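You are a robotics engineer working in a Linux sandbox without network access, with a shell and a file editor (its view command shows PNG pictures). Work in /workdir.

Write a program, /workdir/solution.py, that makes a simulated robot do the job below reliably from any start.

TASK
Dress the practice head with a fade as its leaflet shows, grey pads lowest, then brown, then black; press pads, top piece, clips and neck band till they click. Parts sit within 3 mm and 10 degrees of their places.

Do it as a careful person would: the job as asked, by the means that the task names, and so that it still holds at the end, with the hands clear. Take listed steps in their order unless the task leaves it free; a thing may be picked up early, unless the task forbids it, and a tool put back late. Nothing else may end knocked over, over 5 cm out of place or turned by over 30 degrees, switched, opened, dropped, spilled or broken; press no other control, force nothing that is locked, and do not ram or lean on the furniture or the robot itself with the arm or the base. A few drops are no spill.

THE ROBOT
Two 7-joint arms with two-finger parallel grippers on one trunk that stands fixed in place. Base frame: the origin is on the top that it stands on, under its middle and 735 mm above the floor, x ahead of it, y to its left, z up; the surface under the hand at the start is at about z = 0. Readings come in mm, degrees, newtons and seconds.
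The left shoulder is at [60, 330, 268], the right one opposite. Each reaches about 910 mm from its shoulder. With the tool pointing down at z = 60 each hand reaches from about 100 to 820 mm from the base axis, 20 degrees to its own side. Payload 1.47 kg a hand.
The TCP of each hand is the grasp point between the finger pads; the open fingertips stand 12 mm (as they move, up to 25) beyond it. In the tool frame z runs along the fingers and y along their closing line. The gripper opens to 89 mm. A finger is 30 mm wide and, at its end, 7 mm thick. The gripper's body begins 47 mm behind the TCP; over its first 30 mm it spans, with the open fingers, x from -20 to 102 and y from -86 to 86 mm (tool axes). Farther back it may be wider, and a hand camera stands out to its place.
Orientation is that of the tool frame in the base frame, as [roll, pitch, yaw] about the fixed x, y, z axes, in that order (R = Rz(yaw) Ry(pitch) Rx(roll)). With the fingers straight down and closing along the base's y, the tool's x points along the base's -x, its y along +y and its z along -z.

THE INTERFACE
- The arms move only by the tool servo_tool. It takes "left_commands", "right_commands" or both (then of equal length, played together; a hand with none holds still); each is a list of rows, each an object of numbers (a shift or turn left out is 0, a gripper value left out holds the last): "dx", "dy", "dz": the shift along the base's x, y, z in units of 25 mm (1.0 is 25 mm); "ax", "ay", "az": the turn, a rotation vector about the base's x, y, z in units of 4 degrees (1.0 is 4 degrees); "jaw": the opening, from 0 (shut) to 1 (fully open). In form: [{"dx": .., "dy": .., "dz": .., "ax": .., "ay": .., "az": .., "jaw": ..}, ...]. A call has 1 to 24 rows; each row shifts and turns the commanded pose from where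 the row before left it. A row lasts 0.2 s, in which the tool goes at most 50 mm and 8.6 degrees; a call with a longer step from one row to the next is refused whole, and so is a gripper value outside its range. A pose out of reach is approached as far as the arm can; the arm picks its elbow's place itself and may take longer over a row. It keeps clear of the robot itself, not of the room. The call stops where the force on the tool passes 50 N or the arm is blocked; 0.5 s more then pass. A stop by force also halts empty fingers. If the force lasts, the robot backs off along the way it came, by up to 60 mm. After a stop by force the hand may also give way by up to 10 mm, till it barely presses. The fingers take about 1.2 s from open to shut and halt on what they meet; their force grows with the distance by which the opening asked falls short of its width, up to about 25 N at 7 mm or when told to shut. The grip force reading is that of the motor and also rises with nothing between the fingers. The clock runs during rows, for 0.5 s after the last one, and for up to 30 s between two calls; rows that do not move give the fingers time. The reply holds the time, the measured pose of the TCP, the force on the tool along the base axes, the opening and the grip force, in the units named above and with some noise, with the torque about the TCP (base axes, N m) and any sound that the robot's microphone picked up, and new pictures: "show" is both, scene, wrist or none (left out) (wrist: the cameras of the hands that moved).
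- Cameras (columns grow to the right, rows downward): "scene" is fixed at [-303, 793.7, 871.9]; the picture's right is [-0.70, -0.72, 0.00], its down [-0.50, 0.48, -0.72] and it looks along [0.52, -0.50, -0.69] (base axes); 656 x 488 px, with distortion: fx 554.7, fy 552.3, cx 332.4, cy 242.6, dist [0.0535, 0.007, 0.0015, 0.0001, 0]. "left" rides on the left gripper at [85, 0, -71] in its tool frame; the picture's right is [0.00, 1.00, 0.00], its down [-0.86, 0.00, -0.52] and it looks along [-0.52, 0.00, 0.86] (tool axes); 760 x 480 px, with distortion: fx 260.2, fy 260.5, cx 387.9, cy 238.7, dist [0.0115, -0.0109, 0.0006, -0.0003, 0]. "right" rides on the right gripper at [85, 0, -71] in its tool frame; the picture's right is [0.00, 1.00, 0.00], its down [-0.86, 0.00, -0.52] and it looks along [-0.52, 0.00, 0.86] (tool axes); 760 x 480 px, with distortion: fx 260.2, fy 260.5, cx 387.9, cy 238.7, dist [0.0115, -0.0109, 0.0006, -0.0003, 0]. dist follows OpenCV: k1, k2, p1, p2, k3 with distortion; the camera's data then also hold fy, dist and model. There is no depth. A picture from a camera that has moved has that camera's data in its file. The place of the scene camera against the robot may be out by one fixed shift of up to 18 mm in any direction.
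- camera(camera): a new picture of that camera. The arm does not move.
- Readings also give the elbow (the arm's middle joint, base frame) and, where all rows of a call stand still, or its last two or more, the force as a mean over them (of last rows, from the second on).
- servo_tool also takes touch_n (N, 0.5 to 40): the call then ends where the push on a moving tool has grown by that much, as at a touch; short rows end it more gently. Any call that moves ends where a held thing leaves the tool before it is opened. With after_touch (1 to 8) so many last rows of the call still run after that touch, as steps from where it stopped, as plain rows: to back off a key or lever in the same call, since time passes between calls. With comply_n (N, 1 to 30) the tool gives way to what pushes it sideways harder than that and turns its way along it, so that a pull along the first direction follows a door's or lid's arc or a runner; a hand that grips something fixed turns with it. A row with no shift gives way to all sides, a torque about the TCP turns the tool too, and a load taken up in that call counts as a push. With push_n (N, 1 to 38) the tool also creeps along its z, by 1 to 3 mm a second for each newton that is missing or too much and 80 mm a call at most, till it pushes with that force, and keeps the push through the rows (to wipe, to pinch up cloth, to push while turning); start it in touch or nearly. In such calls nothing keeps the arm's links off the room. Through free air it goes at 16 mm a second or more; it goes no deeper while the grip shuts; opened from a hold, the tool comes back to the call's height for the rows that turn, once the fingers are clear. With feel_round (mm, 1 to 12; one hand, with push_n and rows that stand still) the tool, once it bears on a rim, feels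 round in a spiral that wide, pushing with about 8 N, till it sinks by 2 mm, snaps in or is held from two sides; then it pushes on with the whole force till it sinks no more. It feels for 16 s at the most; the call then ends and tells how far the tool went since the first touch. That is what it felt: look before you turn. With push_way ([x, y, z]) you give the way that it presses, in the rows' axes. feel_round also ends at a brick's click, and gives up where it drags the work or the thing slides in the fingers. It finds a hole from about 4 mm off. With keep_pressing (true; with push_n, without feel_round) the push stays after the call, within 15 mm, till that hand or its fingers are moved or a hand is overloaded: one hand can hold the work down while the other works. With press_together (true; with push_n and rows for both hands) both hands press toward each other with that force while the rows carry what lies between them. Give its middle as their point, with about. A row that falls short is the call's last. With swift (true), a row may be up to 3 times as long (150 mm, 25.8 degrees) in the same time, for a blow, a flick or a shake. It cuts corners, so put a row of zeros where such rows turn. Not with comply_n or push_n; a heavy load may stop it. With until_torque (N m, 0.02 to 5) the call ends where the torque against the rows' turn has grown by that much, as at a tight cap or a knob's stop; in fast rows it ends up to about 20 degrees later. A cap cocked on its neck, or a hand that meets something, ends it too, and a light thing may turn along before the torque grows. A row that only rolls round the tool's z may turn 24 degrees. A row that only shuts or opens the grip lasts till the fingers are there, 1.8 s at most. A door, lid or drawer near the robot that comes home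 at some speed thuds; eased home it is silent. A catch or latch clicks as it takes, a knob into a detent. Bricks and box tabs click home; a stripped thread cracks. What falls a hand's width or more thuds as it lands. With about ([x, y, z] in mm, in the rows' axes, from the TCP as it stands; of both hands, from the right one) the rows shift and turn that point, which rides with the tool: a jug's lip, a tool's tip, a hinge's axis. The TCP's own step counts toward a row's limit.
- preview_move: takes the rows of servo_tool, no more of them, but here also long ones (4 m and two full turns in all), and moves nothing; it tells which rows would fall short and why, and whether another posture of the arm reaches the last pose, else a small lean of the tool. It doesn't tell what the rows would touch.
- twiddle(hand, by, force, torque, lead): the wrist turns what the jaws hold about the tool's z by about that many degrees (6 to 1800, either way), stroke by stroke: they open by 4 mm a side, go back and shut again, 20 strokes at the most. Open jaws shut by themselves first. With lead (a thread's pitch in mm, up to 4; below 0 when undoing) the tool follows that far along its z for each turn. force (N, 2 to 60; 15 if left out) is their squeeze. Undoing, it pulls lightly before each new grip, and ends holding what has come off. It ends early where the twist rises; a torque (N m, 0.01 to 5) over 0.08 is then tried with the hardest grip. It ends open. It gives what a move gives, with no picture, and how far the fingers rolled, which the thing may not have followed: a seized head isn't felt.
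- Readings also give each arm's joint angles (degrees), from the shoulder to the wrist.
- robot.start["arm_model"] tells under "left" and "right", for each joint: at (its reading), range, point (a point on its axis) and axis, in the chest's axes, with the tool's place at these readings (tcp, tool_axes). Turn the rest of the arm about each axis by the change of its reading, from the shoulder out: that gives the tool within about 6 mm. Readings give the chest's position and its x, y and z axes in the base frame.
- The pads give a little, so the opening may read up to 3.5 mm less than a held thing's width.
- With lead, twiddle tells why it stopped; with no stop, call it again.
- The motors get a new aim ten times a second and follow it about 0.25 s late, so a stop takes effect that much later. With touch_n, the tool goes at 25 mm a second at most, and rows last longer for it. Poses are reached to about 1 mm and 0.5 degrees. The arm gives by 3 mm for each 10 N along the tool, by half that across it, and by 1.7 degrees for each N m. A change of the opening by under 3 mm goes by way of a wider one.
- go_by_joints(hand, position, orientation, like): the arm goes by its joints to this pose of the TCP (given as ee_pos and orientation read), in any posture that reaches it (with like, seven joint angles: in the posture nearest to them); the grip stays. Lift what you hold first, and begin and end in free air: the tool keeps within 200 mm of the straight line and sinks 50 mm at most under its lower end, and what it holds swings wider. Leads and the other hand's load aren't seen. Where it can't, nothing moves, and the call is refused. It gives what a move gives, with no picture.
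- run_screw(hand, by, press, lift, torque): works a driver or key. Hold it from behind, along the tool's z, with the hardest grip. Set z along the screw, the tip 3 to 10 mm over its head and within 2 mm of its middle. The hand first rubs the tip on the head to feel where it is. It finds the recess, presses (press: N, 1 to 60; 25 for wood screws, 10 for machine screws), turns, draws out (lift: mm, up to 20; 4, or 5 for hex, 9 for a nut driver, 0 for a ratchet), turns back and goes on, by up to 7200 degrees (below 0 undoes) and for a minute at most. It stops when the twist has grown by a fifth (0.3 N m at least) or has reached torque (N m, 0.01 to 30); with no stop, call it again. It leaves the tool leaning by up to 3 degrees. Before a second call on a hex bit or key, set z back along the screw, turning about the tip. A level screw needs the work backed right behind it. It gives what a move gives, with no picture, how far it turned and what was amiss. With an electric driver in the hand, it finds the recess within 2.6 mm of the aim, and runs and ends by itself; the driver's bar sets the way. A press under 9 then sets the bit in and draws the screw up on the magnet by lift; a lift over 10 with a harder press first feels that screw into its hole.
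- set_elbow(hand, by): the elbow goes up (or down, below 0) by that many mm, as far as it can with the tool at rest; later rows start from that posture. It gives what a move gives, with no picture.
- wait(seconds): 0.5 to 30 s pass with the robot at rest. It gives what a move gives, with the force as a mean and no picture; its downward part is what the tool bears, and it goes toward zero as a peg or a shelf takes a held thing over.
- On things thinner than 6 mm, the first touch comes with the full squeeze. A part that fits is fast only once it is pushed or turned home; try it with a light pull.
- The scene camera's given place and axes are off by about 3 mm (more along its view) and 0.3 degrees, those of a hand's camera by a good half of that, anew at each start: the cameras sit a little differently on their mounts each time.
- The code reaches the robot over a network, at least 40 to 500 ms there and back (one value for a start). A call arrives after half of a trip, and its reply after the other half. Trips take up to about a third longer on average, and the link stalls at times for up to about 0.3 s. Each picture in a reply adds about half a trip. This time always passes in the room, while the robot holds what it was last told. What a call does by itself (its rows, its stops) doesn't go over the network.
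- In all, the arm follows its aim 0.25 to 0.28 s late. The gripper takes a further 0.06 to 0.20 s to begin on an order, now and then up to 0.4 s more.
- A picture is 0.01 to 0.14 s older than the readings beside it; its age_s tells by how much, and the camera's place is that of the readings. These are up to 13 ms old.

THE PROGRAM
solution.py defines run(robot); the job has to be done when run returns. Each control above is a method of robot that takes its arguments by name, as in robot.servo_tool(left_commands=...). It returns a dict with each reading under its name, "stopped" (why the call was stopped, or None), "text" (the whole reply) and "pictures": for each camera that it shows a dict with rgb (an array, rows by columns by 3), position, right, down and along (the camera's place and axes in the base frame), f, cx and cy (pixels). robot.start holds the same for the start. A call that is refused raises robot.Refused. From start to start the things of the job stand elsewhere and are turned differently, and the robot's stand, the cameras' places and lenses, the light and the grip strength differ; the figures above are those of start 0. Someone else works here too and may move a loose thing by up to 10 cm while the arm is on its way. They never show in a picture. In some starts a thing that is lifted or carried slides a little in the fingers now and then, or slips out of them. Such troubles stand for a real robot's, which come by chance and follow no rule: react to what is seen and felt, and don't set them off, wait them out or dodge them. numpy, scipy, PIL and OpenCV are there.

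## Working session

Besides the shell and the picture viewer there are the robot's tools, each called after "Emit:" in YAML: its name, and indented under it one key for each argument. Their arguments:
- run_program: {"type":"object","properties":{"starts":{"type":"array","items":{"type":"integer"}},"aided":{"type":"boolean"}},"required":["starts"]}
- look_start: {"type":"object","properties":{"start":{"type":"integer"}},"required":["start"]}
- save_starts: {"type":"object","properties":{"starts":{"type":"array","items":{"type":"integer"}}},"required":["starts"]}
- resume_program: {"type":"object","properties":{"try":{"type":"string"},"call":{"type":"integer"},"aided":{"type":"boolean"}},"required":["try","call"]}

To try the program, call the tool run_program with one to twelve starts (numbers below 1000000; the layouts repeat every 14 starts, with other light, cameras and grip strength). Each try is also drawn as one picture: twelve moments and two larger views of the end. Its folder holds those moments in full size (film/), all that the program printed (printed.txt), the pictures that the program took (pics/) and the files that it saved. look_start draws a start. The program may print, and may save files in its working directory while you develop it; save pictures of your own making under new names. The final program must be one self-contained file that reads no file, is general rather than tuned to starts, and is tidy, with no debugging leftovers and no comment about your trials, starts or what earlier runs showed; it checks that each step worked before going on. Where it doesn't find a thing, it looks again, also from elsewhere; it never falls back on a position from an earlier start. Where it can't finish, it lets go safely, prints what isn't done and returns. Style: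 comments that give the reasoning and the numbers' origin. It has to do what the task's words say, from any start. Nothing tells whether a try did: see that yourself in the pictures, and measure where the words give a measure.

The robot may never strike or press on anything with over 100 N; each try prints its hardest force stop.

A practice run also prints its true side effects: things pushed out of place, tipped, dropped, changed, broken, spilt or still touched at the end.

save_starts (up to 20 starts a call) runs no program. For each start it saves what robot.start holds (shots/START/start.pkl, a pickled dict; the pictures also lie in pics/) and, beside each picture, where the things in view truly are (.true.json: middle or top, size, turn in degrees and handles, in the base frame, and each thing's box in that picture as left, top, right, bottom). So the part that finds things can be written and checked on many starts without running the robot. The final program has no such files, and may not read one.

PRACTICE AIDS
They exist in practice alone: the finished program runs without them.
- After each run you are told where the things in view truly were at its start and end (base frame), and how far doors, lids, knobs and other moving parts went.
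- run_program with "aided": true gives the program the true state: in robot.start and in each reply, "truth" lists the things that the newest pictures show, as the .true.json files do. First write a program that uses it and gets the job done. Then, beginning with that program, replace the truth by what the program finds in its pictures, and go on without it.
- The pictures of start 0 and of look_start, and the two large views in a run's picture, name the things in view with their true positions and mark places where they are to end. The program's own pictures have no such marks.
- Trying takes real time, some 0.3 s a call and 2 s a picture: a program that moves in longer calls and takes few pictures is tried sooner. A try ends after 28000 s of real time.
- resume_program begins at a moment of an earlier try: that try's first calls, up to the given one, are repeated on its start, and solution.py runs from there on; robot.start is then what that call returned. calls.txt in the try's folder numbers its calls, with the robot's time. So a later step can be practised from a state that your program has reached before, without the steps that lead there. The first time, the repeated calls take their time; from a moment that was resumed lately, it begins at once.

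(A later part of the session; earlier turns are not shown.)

View /workdir/v/b.jpg

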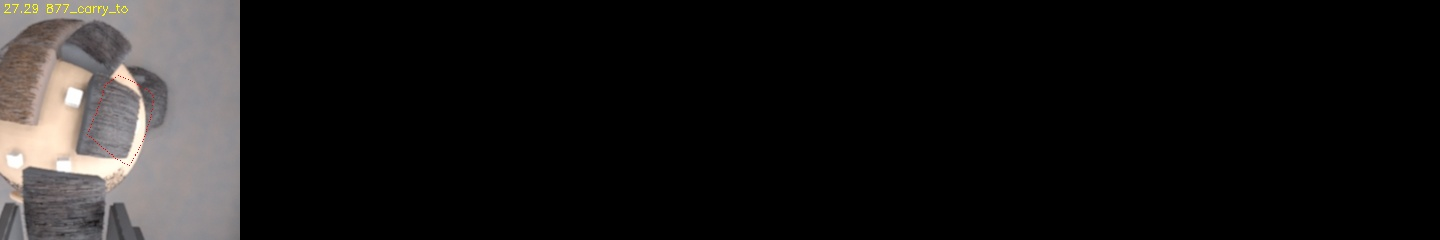

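View /workdir/v/a.jpg

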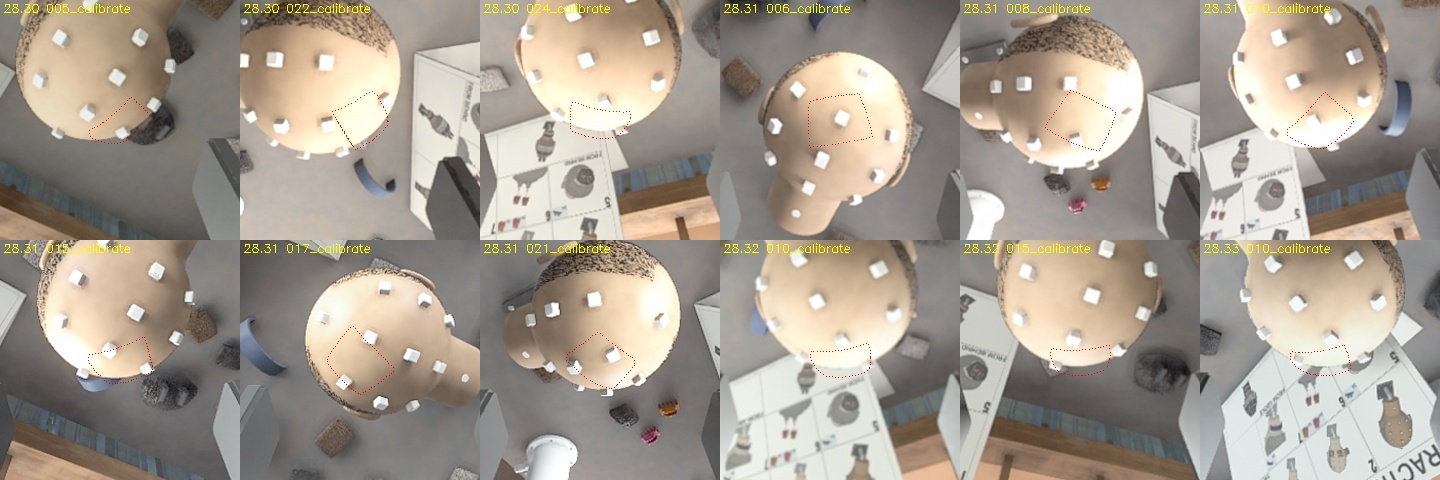

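```bash
cd /workdir && wc -l prog/* && cat prog/10_geometry.py prog/20_shapes.py prog/25_parts.py
```

```text
    89 prog/10_geometry.py
    48 prog/20_shapes.py
   165 prog/25_parts.py
   110 prog/30_camera.py
    87 prog/35_fit.py
   116 prog/40_head.py
   111 prog/60_arm.py
   108 prog/65_room.py
   459 prog/70_hand.py
   212 prog/75_table.py
    75 prog/78_held.py
   178 prog/80_plan.py
   205 prog/85_handle.py
   325 prog/90_job.py
  2288 total
"""Dress the practice head: nine hair pads, the top piece, two claw clips and the neck band.

The hand cameras find the head by its studs and the parts by their outlines. Each part is then
picked up, looked at in the fingers, carried along a path checked against the head, the leaflet
and the robot itself, and pressed on till the microphone hears it snap.

Lengths are in mm, angles in degrees, forces in N; a pose is a 4 x 4 matrix in the base frame.
"""
import collections
import functools
import itertools
import re

import cv2
import numpy as np
from scipy.ndimage import gaussian_filter1d
from scipy.spatial.distance import cdist
from scipy.spatial.transform import Rotation

norm = np.linalg.norm
HANDS = ("left", "right")


# ------------------------------------------------------------------------------------ geometry

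def shift(x=0.0, y=0.0, z=0.0):
    pose = np.eye(4)
    pose[:3, 3] = x, y, z
    return pose


def turn(axis, degrees):
    """The turn about "x", "y" or "z"; an array of angles gives an array of poses."""
    angle = np.radians(degrees)
    i, j = {"x": (1, 2), "y": (2, 0), "z": (0, 1)}[axis]
    pose = np.zeros(np.shape(angle) + (4, 4)) + np.eye(4)
    pose[..., i, i] = pose[..., j, j] = np.cos(angle)
    pose[..., j, i] = np.sin(angle)
    pose[..., i, j] = -np.sin(angle)
    return pose


def nudge(six):
    """The pose of a shift and a rotation vector."""
    pose = shift(*six[:3])
    pose[:3, :3] = cv2.Rodrigues(np.radians(np.asarray(six[3:6], float)))[0]
    return pose


def six_of(pose):
    return np.r_[pose[:3, 3], Rotation.from_matrix(pose[:3, :3]).as_rotvec(degrees=True)]


def inverse(pose):
    return np.linalg.inv(pose)


def carry(pose, points):
    return np.asarray(points, float) @ pose[:3, :3].T + pose[:3, 3]


def apart(a, b):
    """The distance and the angle between two poses."""
    six = six_of(inverse(a) @ b)
    return norm(six[:3]), norm(six[3:])


def heading(pose):
    return np.degrees(np.arctan2(pose[1, 0], pose[0, 0]))


def box(xs, ys, zs):
    return np.array(list(itertools.product(xs, ys, zs)), float)


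def box_distance(points, low, high):
    """Signed distance from an axis-parallel box."""
    out = np.maximum(np.subtract(low, points), np.subtract(points, high))
    return norm(np.maximum(out, 0), axis=-1) + np.minimum(out.max(-1), 0)


def rod_distance(points, a, b):
    """Distance from the line segment a-b."""
    a, way = np.asarray(a, float), np.subtract(b, a)
    along = np.clip((points - a) @ way / (way @ way), 0, 1)
    return norm(points - a - along[..., None] * way, axis=-1)


DOWN = turn("y", 180)  # the tool's axes with the fingers straight down


# -------------------------------------------------------------------------------------- shapes
# The kit's dimensions, measured by triangulation. A shape is an array of convex pieces of eight
# corners each.

# The head's frame lies on the table under the middle of the skull, x toward the crown. The skull
# is a ball, bowed forward on a neck that is bolted to the table.
SKULL_RADIUS = 89.0
SKULL = shift(z=134.0) @ turn("y", 68.0)  # z runs from the neck to the crown
ROWS = {"grey": -26.5, "brown": 0.0, "black": 27.0}  # the studs' latitudes
COLUMNS = (37.6, 0.0, -37.6)  # and longitudes
CROWN = 63.7  # the latitude of the top piece's stud


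def on_skull(latitude, longitude, radius=SKULL_RADIUS):
    """A frame on the skull: z outward, y toward the crown."""
    return (SKULL @ turn("z", -90 - longitude) @ turn("x", 90 - latitude) @ shift(z=radius))


STUD_FRAMES = [on_skull(lat, lon) for lat in ROWS.values() for lon in COLUMNS] + [on_skull(CROWN, 0)]
STUD = box((-5.6, 5.6), (-5.6, 5.6), (-0.8, 6.4))

# The leaflet stands like a tent. Its frame lies in the middle of its front edge, x to the back.
LEAFLET_FACE = (140.0, 210.0, 265.0)  # the face's upper left corner
LEAFLET_DEPTH = 193.0
# The workplace in the head's frame: the table's edges, and where another job's things begin.
TABLE_X, TABLE_LEFT, NEXT_JOB = (-445.0, 345.0), 608.0, -590.0

OPEN = 89.0  # the fingers' widest gap


def tip_length(gap):
    """How far the fingertips stand beyond the TCP: they swing on 55 mm links, from 12 mm when
    open to 25 mm at a gap of 18."""
    return np.sqrt(55.0 ** 2 - (gap / 2 - 9) ** 2) - 30.0


def gripper_pieces(gap):
    """What the hand camera sees of its own gripper, in the tool frame."""
    tip, inner = tip_length(gap), gap / 2
    pieces = [box((-30, 33), (-54, 54), (-66, -46))]
    for side in (-1, 1):
        pieces += [box((-16, 16), side * np.array([inner, inner + 7.5]), (tip - 40, tip)),
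                   box((-9, 9), side * np.array([inner + 5, inner + 13]), (tip - 44, tip - 9)),
                   box((-15, 15), side * np.array([inner, inner + 20]), (tip - 62, tip - 37)),
                   box((-12, 12), side * np.array([inner + 8, inner + 48]), (tip - 76, tip - 48))]
    return np.array(pieces)


def cells(lattice):
    """The convex pieces between the rows and columns of a two-layer lattice of points."""
    rows, columns = lattice.shape[:2]
    return np.array([lattice[i:i + 2, j:j + 2].reshape(8, 3)
                     for i in range(rows - 1) for j in range(columns - 1)])


def shell(directions, thickness, flare):
    """A patch of hair that lies on the skull in these directions from its middle; its top is
    its underside, raised and scaled by `flare`."""
    under = directions / norm(directions, axis=-1, keepdims=True) * 90.5 - [0, 0, SKULL_RADIUS]
    return cells(np.stack([under, under * flare + [0, 0, thickness]], 2))


def direction(latitude, longitude, stud):
    """A direction from the skull's middle, in the frame of the middle stud at latitude `stud`."""
    return carry(inverse(on_skull(stud, 0, 0)), on_skull(latitude, longitude, 1)[:3, 3])


def pad_pieces(colour, thickness, flare):
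    """A pad fills its cell of the studs' grid, with straight edges from corner to corner."""
    row = ROWS[colour]
    lower, upper = (np.linspace(direction(row + lat, 18, row), direction(row + lat, -18, row), 7)
                    for lat in (-12.5, 12.5))
    return shell(np.linspace(lower, upper, 5), thickness, flare)


TUFTS = {"orange": shift(-20.3, -0.4, 32.7), "pink": shift(20.3, -0.4, 32.7)}  # the clips' places


def top_pieces():
    corners = np.array([direction(42.8, lon, CROWN) for lon in (55.9, 17.9, -17.9, -55.9)])
    back = np.array([np.interp(np.linspace(0, 3, 10), range(4), c) for c in corners.T]).T
    front = np.linspace([-0.357, 0.592, 0.723], [0.357, 0.592, 0.723], 10)
    tufts = [carry(tuft, box((-4.5, 4.5), (-16, 16), (-22, -1))) for tuft in TUFTS.values()]
    return np.concatenate([shell(np.linspace(back, front, 8), 9.5, (1.11, 1.095, 0.8)), tufts])


def clip_pieces():
    pieces = [box((-8.4, 8.4), (-20.7, 20.7), (0, 2.3))]
    for side in (-1, 1):
        wing, teeth = side * np.array([4.4, 6.4]), side * np.array([5.9, 8.4])
        pieces.append(np.r_[box(wing, (-17, 17), [2.3]), box(wing, (-10, 10), [16])])
        pieces += [box(teeth, (y - 2.2, y + 2.2), (-12.6, 0)) for y in np.linspace(-18, 18, 5)]
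    return np.array(pieces)


def band_pieces():
    angle = np.radians(np.linspace(-94.3, 94.3, 17))[:, None, None]
    radius, y = np.array([47.8, 52.6]), np.array([[-12.6], [12.6]])
    return cells(np.stack(np.broadcast_arrays(radius * np.sin(angle), y,
                                              radius * np.cos(angle) - 48), -1))


class Grasp:
    """A way to hold a part: the fingers come down the z of the frame `spot` till their tips are
    level with it, and close on `width`. The hand is turned by `yaw` about that z and leans by
    `lean` about its closing line. It may come `askew`: the closing fingers then turn the part."""

    def __init__(self, width, spot, yaw, lean, mounts=False, askew=0):
        self.width, self.spot, self.yaw, self.lean, self.askew = width, spot, yaw, lean, askew
        self.squaring = spot @ turn("z", askew) @ inverse(spot)
        self.cost = 0.6 * abs(lean) + abs(askew)
        self.mounts = mounts  # False: good only to move the part across the table
        # A leaning finger holds with its lower corner, so that is brought nearer to the spot.
        pivot = np.clip(0.4 * lean, -9, 9)
        dip = (15 - abs(pivot)) * abs(np.sin(np.radians(lean)))
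        self.tool = (spot @ shift(z=dip) @ turn("z", yaw) @ turn("y", lean)
                     @ shift(x=-pivot) @ DOWN @ shift(z=-tip_length(width)))
        self.opening = np.clip(width + 14 + 0.7 * abs(askew), 28, OPEN)


def grasps(width, spot, closing, mounting_lean=-1):
    """All grasps that close along one of a spot's axes, "x" or "y"."""
    return [Grasp(width, spot, yaw + 90 * (closing == "x"), lean, abs(lean) <= mounting_lean)
            for lean in (0, 12, -12, 24, -24, 36, -36, 50) for yaw in (0, 180)]


class Kind:
    """A kind of part. Its frame lies where it meets its stud or tuft: z outward, y toward the
    crown. On the table it rests tilted by `tilt` about its x."""

    def __init__(self, name, pieces, tilt, symmetric, ways):
        self.name, self.pieces, self.symmetric, self.grasps = name, pieces, symmetric, ways
        self.colour = "black" if name == "top" else name
        self.title = {"top": "top piece", "band": "neck band"}.get(
            name, name + (" pad" if name in ROWS else " clip"))
        self.lying = shift(z=-carry(turn("x", tilt), pieces)[..., 2].min()) @ turn("x", tilt)
        self.low, self.high = pieces.min((0, 1)), pieces.max((0, 1))
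        self.middle = (self.low + self.high) / 2
        self.upright, self.turned = self, np.eye(4)
        # For the planner: one 10 mm ball for each 16 mm cube that holds the middle of a piece.
        middles = pieces.mean(1)
        cube = np.unique(np.round(middles / 16), axis=0, return_inverse=True)[1].ravel()
        self.balls = np.array([[*middles[cube == k].mean(0), 10] for k in range(cube.max() + 1)])

    def makeshifts(self):
        """Many more grasps, for a part that lies where none of the usual ones fits."""
        return [Grasp(usual.width, usual.spot, usual.yaw, lean, askew=askew)
                for usual in self.grasps if usual.lean == 0
                for lean in range(-60, 67, 6) for askew in (0, 12, -12, 24, -24)]

    def balls_at(self, pose):
        return np.c_[carry(pose, self.balls[:, :3]), self.balls[:, 3]]

    def lying_at(self, place, yaw):
        """The part's pose when it lies on the table with its middle over a place."""
        pose = turn("z", yaw) @ self.lying
        return shift(*(place[:2] - carry(pose, self.middle)[:2])) @ pose

    def overturned(self, turned, tilt, symmetric, ways):
        """The kind as it may lie after a fall, in a frame whose z is up again."""
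        other = Kind(self.name, carry(turned, self.pieces), tilt, symmetric, ways)
        other.upright, other.turned = self, turned
        other.colour += " back" * (self.colour in ROWS)
        return other


# Pads are put on held across their rows, where only the thinner row below is in the fingers'
# way: the tips stay about level with that row's top. Likewise the band's stay above the neck.
KINDS = {kind.name: kind for kind in (
    Kind("grey", pad_pieces("grey", 9.3, (1.03, 1.025, 1.35)), 1.3, False,
         grasps(43, shift(0, -2, -1), "y", 36) + grasps(58, shift(0, -2, -1.5), "x")),
    Kind("brown", pad_pieces("brown", 13.2, (1.08, 1.07, 1.1)), 0, True,
         grasps(47, shift(z=7), "y", 12) + grasps(47, shift(), "y") + grasps(63, shift(z=-1), "x")),
    Kind("black", pad_pieces("black", 15.3, (1.145, 1.065, 1.05)), -1.3, False,
         grasps(48.5, shift(0, 2, 10.5), "y", 0) + grasps(48.5, shift(0, 2, 1), "y")
         + grasps(62, shift(y=2), "x")),
    Kind("top", top_pieces(), 6.4, False, grasps(50, shift(z=17), "x", 36)),
    *(Kind(name, clip_pieces(), 0, True,
           grasps(17, shift(z=-5), "x", 36) + grasps(42, shift(z=-6), "y")) for name in TUFTS),
    Kind("band", band_pieces(), 0, True,
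         grasps(26, shift(z=0.5), "y", 12) + grasps(26, shift(z=-8), "y")))}
NECK = on_skull(0, 0, 48.5) @ shift(y=-108.3)  # the band's place


def overturned_kinds():
    """The parts on their backs, and the clips and the band on their sides too."""
    def across(width, spots):
        return [grasp for spot in spots for grasp in grasps(width, spot, "y")]

    over = turn("y", 180)
    for name in ROWS:
        pad = KINDS[name]
        spot = shift(0, pad.middle[1], 3 - pad.high[2])
        yield pad.overturned(over, 0, pad.symmetric, grasps(pad.grasps[0].width, spot, "y")
                             + grasps(pad.grasps[-1].width, spot, "x"))
    # The top piece stands on its tufts or tips onto its front. It is too wide for the fingers, so
    # they take it by a side of its rim.
    rims = [over @ shift(z=-SKULL_RADIUS) @ turn("z", side) @ turn("x", -25) @ shift(z=95.5)
            @ turn("x", -90) for side in (-90, 90)]
    for tilt in (0, -38):
        yield KINDS["top"].overturned(over, tilt, False, across(20, rims))
    for name in TUFTS:
        yield KINDS[name].overturned(over, 0, True, across(42, [shift(z=-6)]))
        yield KINDS[name].overturned(turn("y", 90), 0, False, across(42, [shift(-3, 0, -5)]))
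    # The band is taken off its middle, which is left for the other hand.
    sides = [shift(0, 48, -8) @ turn("z", side) @ shift(y=-50.2) for side in (-60, 60)]
    yield KINDS["band"].overturned(turn("x", 90), 0, False, across(7, sides))
    yield KINDS["band"].overturned(over, 0, True, across(26, [shift(38, 0, 5)]))


OVERTURNED = list(overturned_kinds())
```

```bash
cd /workdir && cat prog/30_camera.py prog/35_fit.py prog/40_head.py
```

```text
# ------------------------------------------------------------------------------------ pictures

# A hand camera in its tool frame, from the robot's data; columns: right, down, along, place.
MOUNT = np.array([[0, -0.856, -0.517, 85], [1, 0, 0, 0], [0, -0.517, 0.856, -71], [0, 0, 0, 1.0]])


class View:
    """A picture with its camera; `skew` is how the camera truly sits against its given place."""

    def __init__(self, picture, skew=np.eye(4), gap=None, arms=None):
        self.rgb = np.asarray(picture["rgb"], np.float32)
        self.focal = np.array([picture["f"], picture.get("fy", picture["f"])])
        self.middle = np.array([picture["cx"], picture["cy"]])
        self.dist = np.array(picture.get("dist", np.zeros(5)), float)
        self.given = shift(*picture["position"])
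        axes = np.column_stack([picture["right"], picture["down"], picture["along"]])
        self.given[:3, :3] = Rotation.from_matrix(axes).as_matrix()
        self.pose = self.given @ skew
        self.tool = self.given @ inverse(MOUNT)
        self.gap, self.arms = gap, arms  # the fingers' opening, and balls round the arms

    @property
    def place(self):
        return self.pose[:3, 3]

    def tones(self):
        """Log lightness, warmth (red over blue) and rose (both over green): a change of the light
        only adds a constant to each."""
        mix = np.float32([[1 / 3, 1, 0.5], [1 / 3, 0, -1], [1 / 3, -1, 0.5]])
        return np.log(self.rgb + 12) @ mix

    def slope(self):
        """How fast the tones change at each pixel."""
        tones = blur(self.tones, 0.5) * np.float32([1, 0.7, 1])
        return norm(np.gradient(tones, axis=(0, 1)), axis=(0, 3))

    def detail(self):
        """The lightness without its shading and without most of the camera's grain."""
        return blur(self.tones[..., 0], 0.6) - blur(self.tones[..., 0], 1.6)

    def project(self, points, pose=None):
        local = carry(inverse(self.pose if pose is None else pose), points)
        # Points behind the camera or far off its axis are kept outside the picture: the
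        # distortion polynomial would fold them back into it.
        xy = local[..., :2] / np.maximum(local[..., 2:], 1e-3)
        xy = xy / np.maximum(1, norm(xy, axis=-1, keepdims=True) / 2.0)
        x, y = xy[..., 0], xy[..., 1]
        k1, k2, p1, p2, k3 = self.dist
        rr = x * x + y * y
        radial = 1 + rr * (k1 + rr * (k2 + rr * k3))
        bent = np.stack([x * radial + 2 * p1 * x * y + p2 * (rr + 2 * x * x),
                         y * radial + 2 * p2 * x * y + p1 * (rr + 2 * y * y)], -1)
        return bent * self.focal + self.middle

    def rays(self, pixels):
        """The unit directions in which these pixels look."""
        flat = (np.asarray(pixels, float).reshape(-1, 1, 2) - self.middle) / self.focal
        flat = cv2.undistortPoints(flat, np.eye(3), self.dist)[:, 0]
        ways = np.c_[flat, np.ones(len(flat))] @ self.pose[:3, :3].T
        return ways / norm(ways, axis=1, keepdims=True)

    def at_height(self, pixel, height):
        way = self.rays(pixel)[0]
        return self.place + way * (height - self.place[2]) / way[2]

    def shadow(self, pieces, grow=0):
        """The mask of the pixels that these convex pieces cover."""
        mask = np.zeros(self.rgb.shape[:2], np.uint8)
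        for piece in pieces:
            if carry(inverse(self.pose), piece)[:, 2].max() > 0:
                hull = cv2.convexHull(np.round(self.project(piece)).astype(np.int32))
                cv2.fillConvexPoly(mask, hull, 1)
        return cv2.dilate(mask, disc(grow)) if grow else mask

    def own_hand(self, grow=3):
        """The pixels that the camera's own gripper covers."""
        pieces = [] if self.gap is None else carry(self.tool, gripper_pieces(self.gap))
        return self.shadow(pieces, grow)


def disc(radius):
    return cv2.getStructuringElement(cv2.MORPH_ELLIPSE, (2 * radius + 1,) * 2)


def blur(image, sigma):
    return cv2.GaussianBlur(image, (0, 0), sigma)


def sample(image, pixels, outside=0):
    pixels = np.asarray(pixels, np.float32)
    return cv2.remap(image, pixels[..., 0], pixels[..., 1], cv2.INTER_LINEAR,
                     borderValue=(outside,) * 3)


class Grid:
    """A map of a level rectangle: rows run along the base's x, columns along its y."""

    def __init__(self, low, high, step):
        self.low, self.step = np.array(low, float), step
        self.xy = np.stack(np.meshgrid(np.arange(low[0], high[0], step),
                                       np.arange(low[1], high[1], step), indexing="ij"), -1)
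        self.shape = self.xy.shape[:2]

    def at(self, height):
        return np.dstack([self.xy, np.full(self.shape, float(height))])


# ---------------------------------------------------------------------------- fitting outlines

def outline(view, pieces, pose, spacing=2.0):
    """Points along the silhouette of a shape that stands at a pose, in the shape's own frame,
    with the outward normals there in the picture."""
    flat = view.project(carry(pose, pieces))
    origin, far = flat.min((0, 1)) - 3, flat.max((0, 1)) + 3
    zoom = min(4.0, 1500 / (far - origin).max())
    mask = np.zeros(np.ceil((far - origin) * zoom).astype(int)[::-1], np.uint8)
    edges = []
    for index, corners in enumerate(flat):
        hull = cv2.convexHull(corners.astype(np.float32), returnPoints=False).ravel()
        cv2.fillConvexPoly(mask, np.round((corners[hull] - origin) * zoom).astype(np.int32), 1)
        edges.append(np.c_[np.full(len(hull), index), hull, np.roll(hull, -1)])
    piece, a, b = np.concatenate(edges).T
    way = flat[piece, b] - flat[piece, a]
    ends = np.cumsum(norm(way, axis=1))
    marks = np.arange(spacing / 2, ends[-1], spacing)
    edge = np.searchsorted(ends, marks)
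    piece, a, b, way = piece[edge], a[edge], b[edge], way[edge]
    length = norm(way, axis=1, keepdims=True)
    share = 1 - (ends[edge] - marks)[:, None] / length
    normals = way[:, ::-1] * [1, -1] / length
    # A piece's edge belongs to the silhouette where no other piece lies just outside it.
    beyond = np.round((flat[piece, a] + share * way - origin) * zoom + 1.8 * normals).astype(int)
    free = mask[beyond[:, 1], beyond[:, 0]] == 0
    points = pieces[piece, a] * (1 - share) + pieces[piece, b] * share
    return points[free], normals[free]


def profiles(image, pixels, normals, reach):
    """The picture along each normal, from inside to outside, in quarter pixels."""
    steps = np.arange(-reach, reach + 0.01, 0.25)
    return steps, sample(image, pixels[:, None] + normals[:, None] * steps[:, None], np.nan)


def steepest_fall(image, pixels, normals, reach, least):
    """Where along each normal the picture falls most; NaN if by under `least` per pixel."""
    steps, values = profiles(image, pixels, normals, reach)
    fall = -4 * gaussian_filter1d(values, 2, axis=1, order=1, mode="nearest")
    at = np.nan_to_num(fall).argmax(1)
    return np.where((fall.max(1) > least) & (abs(steps[at]) < reach - 0.6), steps[at], np.nan)


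def outermost_edge(slope, pixels, normals, reach):
    """Where along each normal the outermost sharp edge lies. Hair is full of edges and the table
    has none; a shadow's border is told apart by being as steep 2 px farther out."""
    steps, values = profiles(slope, pixels, normals, reach + 1.5)
    values = gaussian_filter1d(values, 1.5, axis=1, mode="nearest")
    here = values[:, 1:-8]
    jump = here - values[:, 9:]
    peak = ((here >= values[:, :-9]) & (here > values[:, 2:-7])
            & (jump > np.maximum(0.03, 0.3 * jump.max(1, keepdims=True))))
    return np.where(peak.any(1), np.where(peak, steps[1:-8], -np.inf).max(1), np.nan)


class Edges:
    """Points of a shape, each with the edge in a picture that it should fall on."""

    def __init__(self, view, pose, points, normals, find):
        pixels = view.project(carry(pose, points))
        offsets = find(pixels, normals) if len(points) else np.zeros(0)
        found = np.isfinite(offsets)
        self.view, self.sought = view, len(points)
        self.points, self.normals = points[found], normals[found]
        self.pixels = (pixels + normals * offsets[:, None])[found]

    def misses(self, pose, camera=None):
        """How many pixels the points lie outside their edges, with the shape at this pose."""
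        pixels = self.view.project(carry(pose, self.points), camera)
        return ((pixels - self.pixels) * self.normals).sum(1)


def adjust(misses, values, spread, softness):
    """Robust Gauss-Newton steps. `spread` is how far each value is expected to be from zero;
    misses of more than `softness` pixels count less and less."""
    spread = np.maximum(spread, 1e-4)
    for _ in range(3):
        now = misses(values)
        slopes = np.array([misses(values + step) - now for step in 0.01 * np.eye(len(values))])
        slopes /= 0.01
        weighed = slopes / (softness ** 2 + now ** 2)
        values = values - np.linalg.solve(weighed @ slopes.T + np.diag(spread ** -2.0),
                                          weighed @ now + values / spread ** 2)
    return values


# ---------------------------------------------------------------------------- finding the head

def spot_head(views):
    """The head's pose to a few mm, or None: the place and heading at which the most studs fall
    on white spots in tan skin."""
    grid = Grid((0, -900), (900, 900), 2.0)
    tops = np.array([carry(frame, [0, 0, 5.0]) for frame in STUD_FRAMES[:9]])
    layers = np.zeros((len(tops),) + grid.shape, np.float32)
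    for view in views:
        for layer, top in zip(layers, tops):
            flat = sample(blur(view.rgb, 0.7), view.project(grid.at(top[2])))
            red, blue = flat[..., 0] + 8, flat[..., 2] + 8
            # Opening with a disc wider than a stud (11 mm) leaves the skin round it.
            whiter = cv2.morphologyEx(blue / red, cv2.MORPH_TOPHAT, disc(5))
            lighter = cv2.morphologyEx(np.log(blue), cv2.MORPH_TOPHAT, disc(5))
            skin = blue / red - whiter < 0.8
            spot = np.clip(whiter / 0.25, 0, 1) * np.clip(lighter / 0.4, 0, 1) * skin
            np.maximum(layer, blur(spot.astype(np.float32), 1.5), out=layer)
    best = (0.5, None)  # a wrong pose can put up to a third of them on spots
    for yaw in range(-180, 180, 3):
        steps = np.round(carry(turn("z", yaw), tops)[:, :2] / grid.step).astype(int)
        votes = sum(np.roll(layer, -step, (0, 1)) for layer, step in zip(layers, steps))
        cell = np.unravel_index(votes.argmax(), grid.shape)
        if votes[cell] / len(tops) > best[0]:
            best = (votes[cell] / len(tops), shift(*grid.xy[cell]) @ turn("z", yaw))
    return best[1]


def measure_head(views, head):
    """Fit the studs' edges in one hand's views from several sides. That gives the head's pose
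    and the camera's skew together, and the share of the edges that fit within a pixel."""
    # The head stands level on the table; the camera's spread is that given for the robot.
    spread = np.array([5, 5, 0.4, 0.02, 0.02, 5, 1.7, 1.7, 2.5, 0.2, 0.2, 0.2])
    values = np.zeros(12)
    for reach in (5, 4, 3, 3):
        pose, edges = head @ nudge(values), []
        for view in views:
            view.pose = view.given @ nudge(values[6:])
            eye = carry(inverse(pose), view.place)
            studs = [carry(frame, STUD) for frame in STUD_FRAMES
                     if frame[:3, 2] @ (eye - frame[:3, 3]) > 0.5 * norm(eye - frame[:3, 3])]
            pale = view.rgb[..., 2] - view.rgb[..., 0]  # white on tan, whatever the shading
            if studs:
                edges.append(Edges(view, pose, *outline(view, np.array(studs), pose),
                                   lambda at, normals: steepest_fall(pale, at, normals, reach, 5)))

        def misses(trial):
            return np.concatenate([e.misses(head @ nudge(trial), e.view.given @ nudge(trial[6:]))
                                   for e in edges])

        values = adjust(misses, values, spread, reach / 5)
    share = (abs(misses(values)) < 1).sum() / sum(e.sought for e in edges)
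    return head @ nudge(values), nudge(values[6:]), share


def spot_leaflet(views, head):
    """The pose at which the leaflet's white margin stands out most from what lies round it."""
    grid = Grid(head[:2, 3] - [600, 850], head[:2, 3] + [600, 850], 4.0)
    depth, half, height = LEAFLET_FACE
    # Pairs of points just inside and outside the rim, as (share of the way up the face, y).
    pairs = [((up, side * (half - 6)), (up, side * (half + 8)))
             for up in (0.2, 0.4, 0.6, 0.8) for side in (-1, 1)]
    pairs += [((inner, y), (outer, y)) for inner, outer in ((0.02, -0.03), (0.98, 1.03))
              for y in np.linspace(10 - half, half - 10, 5)]
    maps = {}
    for view in views:
        white = np.where(view.own_hand(), np.nan, np.log(view.rgb.min(2) + 10))
        for up in {point[0] for pair in pairs for point in pair}:
            maps.setdefault(up, []).append(sample(white, view.project(grid.at(up * height)), np.nan))

    def seen_at(point, yaw):
        step = carry(turn("z", yaw), [point[0] * depth, point[1], 0])[:2] / grid.step
        return np.roll(maps[point[0]], -np.round(step).astype(int), (1, 2))

    ours = carry(inverse(head), grid.at(0))[..., 1] > NEXT_JOB  # that job has a leaflet too
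    best = (-np.inf, None)
    for yaw in heading(head) + np.arange(-60, 61, 2):
        votes = ours * sum(np.nansum(np.clip(seen_at(a, yaw) - seen_at(b, yaw), -0.3, 0.6), 0)
                           for a, b in pairs)
        cell = np.unravel_index(votes.argmax(), grid.shape)
        if votes[cell] > best[0]:
            best = (votes[cell], shift(*grid.xy[cell]) @ turn("z", yaw))
    return best[1]


def spot_stray(view, head, kind, worn):
    """Where a pad or the band lies that has fallen onto the head, as a frame on the skin, or None.
    `worn` are the pieces of the parts that belong there. The other parts slide off."""
    if kind.name == "band":
        frames = np.array([NECK @ shift(y=y) for y in range(-50, 30)])
        blue = sample(view.tones[..., 1], view.project((head @ frames)[None, :, :3, 3]))[0]
        blue = blue < np.median(view.tones[..., 1]) - 0.2
        return frames[blue].mean(0) if blue.sum() > 12 else None
    # A map of the skull's top, as far as it slopes by 45 degrees, in cells of 2 mm.
    grid = Grid((-66, -66), (67, 67), 2)
    rise = np.sqrt(94.0 ** 2 - (grid.xy ** 2).sum(-1))
    points = np.dstack([grid.xy, SKULL[2, 3] + rise])
    pixels = view.project(carry(head, points))
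    known = np.concatenate([*worn, [carry(frame, STUD) for frame in STUD_FRAMES]])
    bare = (rise > 66) & (sample(view.shadow(carry(head, known), 6) | view.own_hand(), pixels, 1) == 0)
    if bare.sum() < 500:
        return None
    tone = sample(blur(view.tones, 1.5), pixels)
    dark, cool, _ = np.moveaxis(np.percentile(tone[bare], 70, axis=0) - tone, -1, 0)
    rough = sample(blur(abs(view.detail), 1.2), pixels) > 0.02
    odd = (bare & (rough | (dark > 0.7) | (cool > 0.25))).astype(np.uint8)
    odd = cv2.morphologyEx(odd, cv2.MORPH_OPEN, disc(4)) > 0
    view.dev = (bare, odd)  #DEV
    if odd.sum() < 250:  # a pad covers some 600 cells
        return None
    middle, (a, b), angle = cv2.minAreaRect(grid.xy[odd].astype(np.float32))
    slope = np.degrees(np.arcsin(np.divide(middle, 94)))
    return (shift(z=SKULL[2, 3]) @ nudge([0, 0, 0, -slope[1], slope[0], 0])
            @ turn("z", angle + 90 * (a < b)) @ shift(z=SKULL_RADIUS))
```

```bash
cd /workdir && cat prog/60_arm.py prog/65_room.py
```

```text
# ---------------------------------------------------------------------------------- kinematics

# Link lengths, as in robot.start["arm_model"]: shoulder to elbow, elbow to wrist, wrist to TCP.
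UPPER_ARM = np.array([52.5, 0, 293.0])
FOREARM = np.array([-77.5, 0, 342.5])
WRIST = np.array([-76.0, 0, 247.0])

# Balls that cover the arm: link, centre in that link's frame, radius. Link 0 is the column.
ARM_BALLS = np.array([
    (0, 0, 0, -268, 66), (0, 0, 0, -225, 52), (0, 0, 0, -185, 52), (0, 0, 0, -145, 52),
    (0, -68, 0, -238, 28), (0, 0, 0, -100, 54), (0, 0, 0, -50, 58), (1, 0, -20, 0, 58),
    (2, 0, 60, 0, 56), (2, 0, 62, 50, 54), (2, 0, 58, 100, 54), (2, 0, 0, 115, 50),
    (2, 0, 0, 165, 48), (3, 0, 0, 215, 48), (3, 15, 10, 260, 52), (3, 52, 20, 293, 56),
    (4, 0, -55, 0, 54), (4, -40, -55, 45, 52), (4, -75, -48, 88, 52), (4, -77, 0, 100, 48),
    (4, -77, 0, 150, 46), (5, 0, 0, -140, 46), (5, 20, 0, -95, 44), (5, 20, 20, -50, 44),
    (5, 0, 35, 0, 44), (6, 0, -35, 0, 48), (6, -40, -20, 0, 52), (6, -76, 0, -10, 44),
    (6, -76, 0, 35, 44), (6, -76, 0, 75, 44)], float)
BALL_LINK = ARM_BALLS[:, 0].astype(int)


def hand_balls(gap):
    """Balls that cover the gripper and its camera in the tool frame, the last 20 mm of the
    fingers left out: those go where the work is."""
    tip, inner = tip_length(gap), gap / 2
    balls = [(86, 0, -86, 24), (55, 0, -105, 16), (-40, 0, -100, 26)]
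    for side in (-1, 1):
        balls += [(0, 14 * side, -135, 38), (3, 20 * side, -100, 36), (5, 26 * side, -70, 29),
                  (0, (inner + 30) * side, tip - 77, 16), (0, (inner + 17) * side, tip - 56, 17),
                  (0, (inner + 2) * side, tip - 36, 17)]
    return np.array(balls, float)


def wrap(degrees):
    return (degrees + 180) % 360 - 180


class Arm:
    """One arm's geometry. The left arm is the right one's mirror image, so its odd joints read
    the other way round; joint angles are kept here with the right arm's signs."""

    def __init__(self, start, hand):
        model = start["arm_model"][hand]
        odd = np.sign(model["axis"][0][2])
        self.sign = np.array([odd, 1, odd, 1, odd, 1, odd])
        self.base = shift(*np.add(start["chest position"], model["point"][0]))
        self.low, self.high = np.array(model["range"]).T
        self.cover = np.c_[ARM_BALLS[:, 1:4] * [1, odd, 1], np.ones(len(ARM_BALLS))]

    def frames(self, joints):
        """The frames of the column, the six links and the tool, for each row of joint angles."""
        q = np.atleast_2d(joints).T
        steps = (turn("z", q[0]), turn("y", q[1]), turn("z", q[2]),
                 shift(*UPPER_ARM) @ turn("y", q[3]), shift(*FOREARM) @ turn("z", q[4]),
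                 turn("y", q[5]), shift(*WRIST) @ turn("z", q[6] + 180))
        first = np.broadcast_to(self.base, steps[0].shape)
        return np.stack(list(itertools.accumulate(steps, np.matmul, initial=first)), 1)

    def balls(self, joints, on_tool):
        """Centres and radii of the arm's balls, followed by those given in the tool frame."""
        frames = self.frames(joints)
        arm = (frames[:, BALL_LINK, :3] @ self.cover[..., None])[..., 0]
        hand = on_tool[:, :3] @ frames[:, 7, :3, :3].transpose(0, 2, 1) + frames[:, 7, None, :3, 3]
        return np.concatenate([arm, hand], 1), np.r_[ARM_BALLS[:, 4], on_tool[:, 3]]

    def slack(self, joints):
        """How far the tightest joint is from its end."""
        return np.minimum(joints - self.low, self.high - joints).min(-1)

    def postures(self, pose, step=2.0):
        """The postures that reach a pose. With the last joint fixed the wrist's place is known
        and the other six follow in closed form, so that joint is swept."""
        q7 = np.repeat(np.arange(-172.0, 173, step), 2)
        link6 = pose @ turn("z", -q7 - 180) @ shift(*-WRIST)
        reach = link6[:, :3, 3] - self.base[:3, 3]
        upper, fore = norm(UPPER_ARM), norm(FOREARM)
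        with np.errstate(invalid="ignore"):
            bend = np.arccos(((reach ** 2).sum(1) - upper ** 2 - fore ** 2) / (2 * upper * fore))
            q4 = np.degrees(bend + np.arcsin(UPPER_ARM[0] / upper) - np.arcsin(FOREARM[0] / fore))
            in4 = FOREARM + turn("y", -q4)[:, :3, :3] @ UPPER_ARM
            in6 = np.einsum("nij,ni->nj", link6[:, :3, :3], reach)
            spread = np.arccos(in4[:, 2] / np.hypot(in6[:, 0], in6[:, 2]))
        q6 = np.degrees(np.arctan2(-in6[:, 0], in6[:, 2]) + spread * np.resize([1, -1], len(q7)))
        in5 = np.einsum("nij,nj->ni", turn("y", q6)[:, :3, :3], in6)
        q5 = np.degrees(np.arctan2(0, in4[:, 0]) - np.arctan2(in5[:, 1], in5[:, 0]))
        link3 = link6 @ turn("y", -q6) @ turn("z", -q5) @ turn("y", -q4)
        q1 = np.degrees(np.arctan2(link3[:, 1, 2], link3[:, 0, 2]))
        q2 = np.degrees(np.arccos(np.clip(link3[:, 2, 2], -1, 1)))
        q3 = np.degrees(np.arctan2(link3[:, 2, 1], -link3[:, 2, 0]))
        joints = wrap(np.r_[np.c_[q1, q2, q3, q4, q5, q6, q7],
                            np.c_[q1 + 180, -q2, q3 + 180, q4, q5, q6, q7]])
        return joints[self.slack(joints) > 3]

    def follow(self, joints, poses):
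        """The postures that the arm passes when the tool goes through these nearby poses with
        the least joint motion, for several first postures at once. NaN: it can't follow."""
        joints, passed = np.atleast_2d(joints).copy(), []
        for pose in poses:
            for _ in range(3):
                frames = self.frames(joints)
                tool = frames[:, 7]
                axes = np.stack([frames[:, j + 1, :3, 2 - j % 2] for j in range(7)], 1)
                levers = tool[:, None, :3, 3] - frames[:, 1:, :3, 3]
                jacobian = np.concatenate([np.cross(axes, levers) / 300, axes], -1)
                twist = np.cross(tool[:, :3, :3], pose[:3, :3], axis=-2).sum(-1) / 2
                error = np.c_[(pose[:3, 3] - tool[:, :3, 3]) / 300, twist]
                gram = jacobian.transpose(0, 2, 1) @ jacobian + 1e-4 * np.eye(6)
                joints += np.degrees(jacobian @ np.linalg.solve(gram, error[..., None]))[..., 0]
            passed.append(np.where(norm(error, axis=1, keepdims=True) < 0.002, joints, np.nan))
        return np.stack(passed, 1)


# ------------------------------------------------------------------------------------ the room

class Part:
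    """A loose part and where it was last seen."""

    def __init__(self, kind, pose, trust=0.0):
        self.kind, self.pose = kind, pose
        self.overlap = -1.0  # of its silhouette with its colour, 0.7 to 0.9 for a true part
        self.fit = 0.0  # the share of its outline that lay on edges
        self.lead = 0.0  # by how much that was more than with the part turned end for end
        self.trust = trust  # all that, together with how near and how fully it was seen
        self.measured_by = None  # the hand that has had a close look at it

    @property
    def place(self):
        return carry(self.pose, self.kind.middle)

    @property
    def pieces(self):
        return carry(self.pose, self.kind.pieces)

    def distance(self, points):
        return box_distance(carry(inverse(self.pose), points), self.kind.low, self.kind.high)


def head_distance(points):
    """Distance from the head with its hair and its stand, for points in the head's frame."""
    skull = carry(inverse(SKULL), points)
    ear = np.stack([points[..., 0], abs(points[..., 1]), points[..., 2]], -1)
    return np.min([
        norm(skull, axis=-1) - SKULL_RADIUS,
        np.maximum(norm(skull - [0, 0, 9], axis=-1) - 103, skull[..., 0] + 30),  # pads
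        np.maximum(norm(skull, axis=-1) - 103, 76 - skull @ [-0.26, 0, 0.97]),  # top piece
        norm(skull - [25, 0, -45], axis=-1) - 62,  # jaw
        np.maximum(rod_distance(skull, (0, 0, 0), (0, 0, -140)) - 50, -137 - skull[..., 2]),  # neck
        rod_distance(ear, (0, 82, 100), (28, 80, 112)) - 20,
        rod_distance(points, (-147, 0, 0), (-147, 0, 88)) - 13,  # post
        box_distance(points, (-178, -52, 0), (-93, 52, 9))], 0)  # foot plate


def leaflet_distance(points):
    depth, half, height = LEAFLET_FACE
    face = (points[..., 2] * depth - points[..., 0] * height) / np.hypot(depth, height)
    return np.maximum(face, box_distance(points, (0, -half, 0), (LEAFLET_DEPTH, half, height)))


def mast_distance(points):
    """Distance from the robot's camera mast: its foot, sloping plate, pole and top."""
    plate = carry(turn("y", -14) @ shift(-73, 0, -109), points)
    return np.min([rod_distance(points, (0, 0, 0), (0, 0, 60)) - 52,
                   box_distance(plate, (-215, -28, -26), (3, 28, 3)),
                   rod_distance(points, (-10, 0, 120), (-230, 0, 1000)) - 25,
                   rod_distance(points, (-230, 0, 900), (-100, 0, 900)) - 110], 0)


class Room:
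    """What the arms have to keep clear of, apart from the table and each other."""

    def __init__(self):
        self.head = self.leaflet = None
        self.parts = []
        self.fallen = {}  # where a part of a kind was lost; only such kinds may lie overturned
        self.unchecked = []  # those of these places that haven't been looked at since
        self.missed = set()  # the kinds for which the whole table was searched in vain
        self.snaps = 0  # how many were heard in all
        self.fast = 0  # how many parts are latched on the head

    def listen(self, reply):
        """A part snaps as it latches and pops as it comes loose."""
        sounds = " ".join(re.findall(r"heard: (.*)", reply.get("text", "")))
        snaps = len(re.findall(r"snap|click", sounds))
        self.snaps += snaps
        self.fast += snaps - sounds.count("pop")

    def lose(self, kind, place):
        self.fallen[kind.name] = place * [1, 1, 0]
        self.unchecked.append(self.fallen[kind.name])

    def inside(self, points):
        """How far points lie inside the edges of our stretch of the table."""
        x, y, _ = np.moveaxis(carry(inverse(self.head), points), -1, 0)
        return np.min([x - TABLE_X[0], TABLE_X[1] - x, y - NEXT_JOB, TABLE_LEFT - y], 0)

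    def fixed_distance(self, points):
        gaps = [mast_distance(points)]
        if self.head is not None:
            local = carry(inverse(self.head), points)
            gaps += [head_distance(local), TABLE_X[1] + 10 - local[..., 0],  # the wall
                     box_distance(local, (100, -2000, 0), (400, NEXT_JOB, 280)),
                     box_distance(local, (-250, -2000, 0), (400, NEXT_JOB - 20, 70))]
        if self.leaflet is not None:
            gaps.append(leaflet_distance(carry(inverse(self.leaflet), points)) - 3)
        else:
            gaps.append(points[..., 2] - LEAFLET_FACE[2] + 300 * (points[..., 0] < 160))
        return np.min(gaps, 0)

    def distance(self, points, ignore=None):
        """`ignore` is what the hand works on: a loose part, or "head" for its tufts and clips."""
        gaps = self.fixed_distance(points)
        if self.head is not None and ignore != "head":
            crown = carry(inverse(self.head @ STUD_FRAMES[-1]), points)
            gaps = np.minimum(gaps, box_distance(crown, (-29, -26, 0), (29, 16, 45)))
        low = points[..., 2] < 150
        others = [part.distance(points[low]) for part in self.parts if part is not ignore]
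        gaps[low] = np.min([gaps[low], *others], 0)
        return gaps
```

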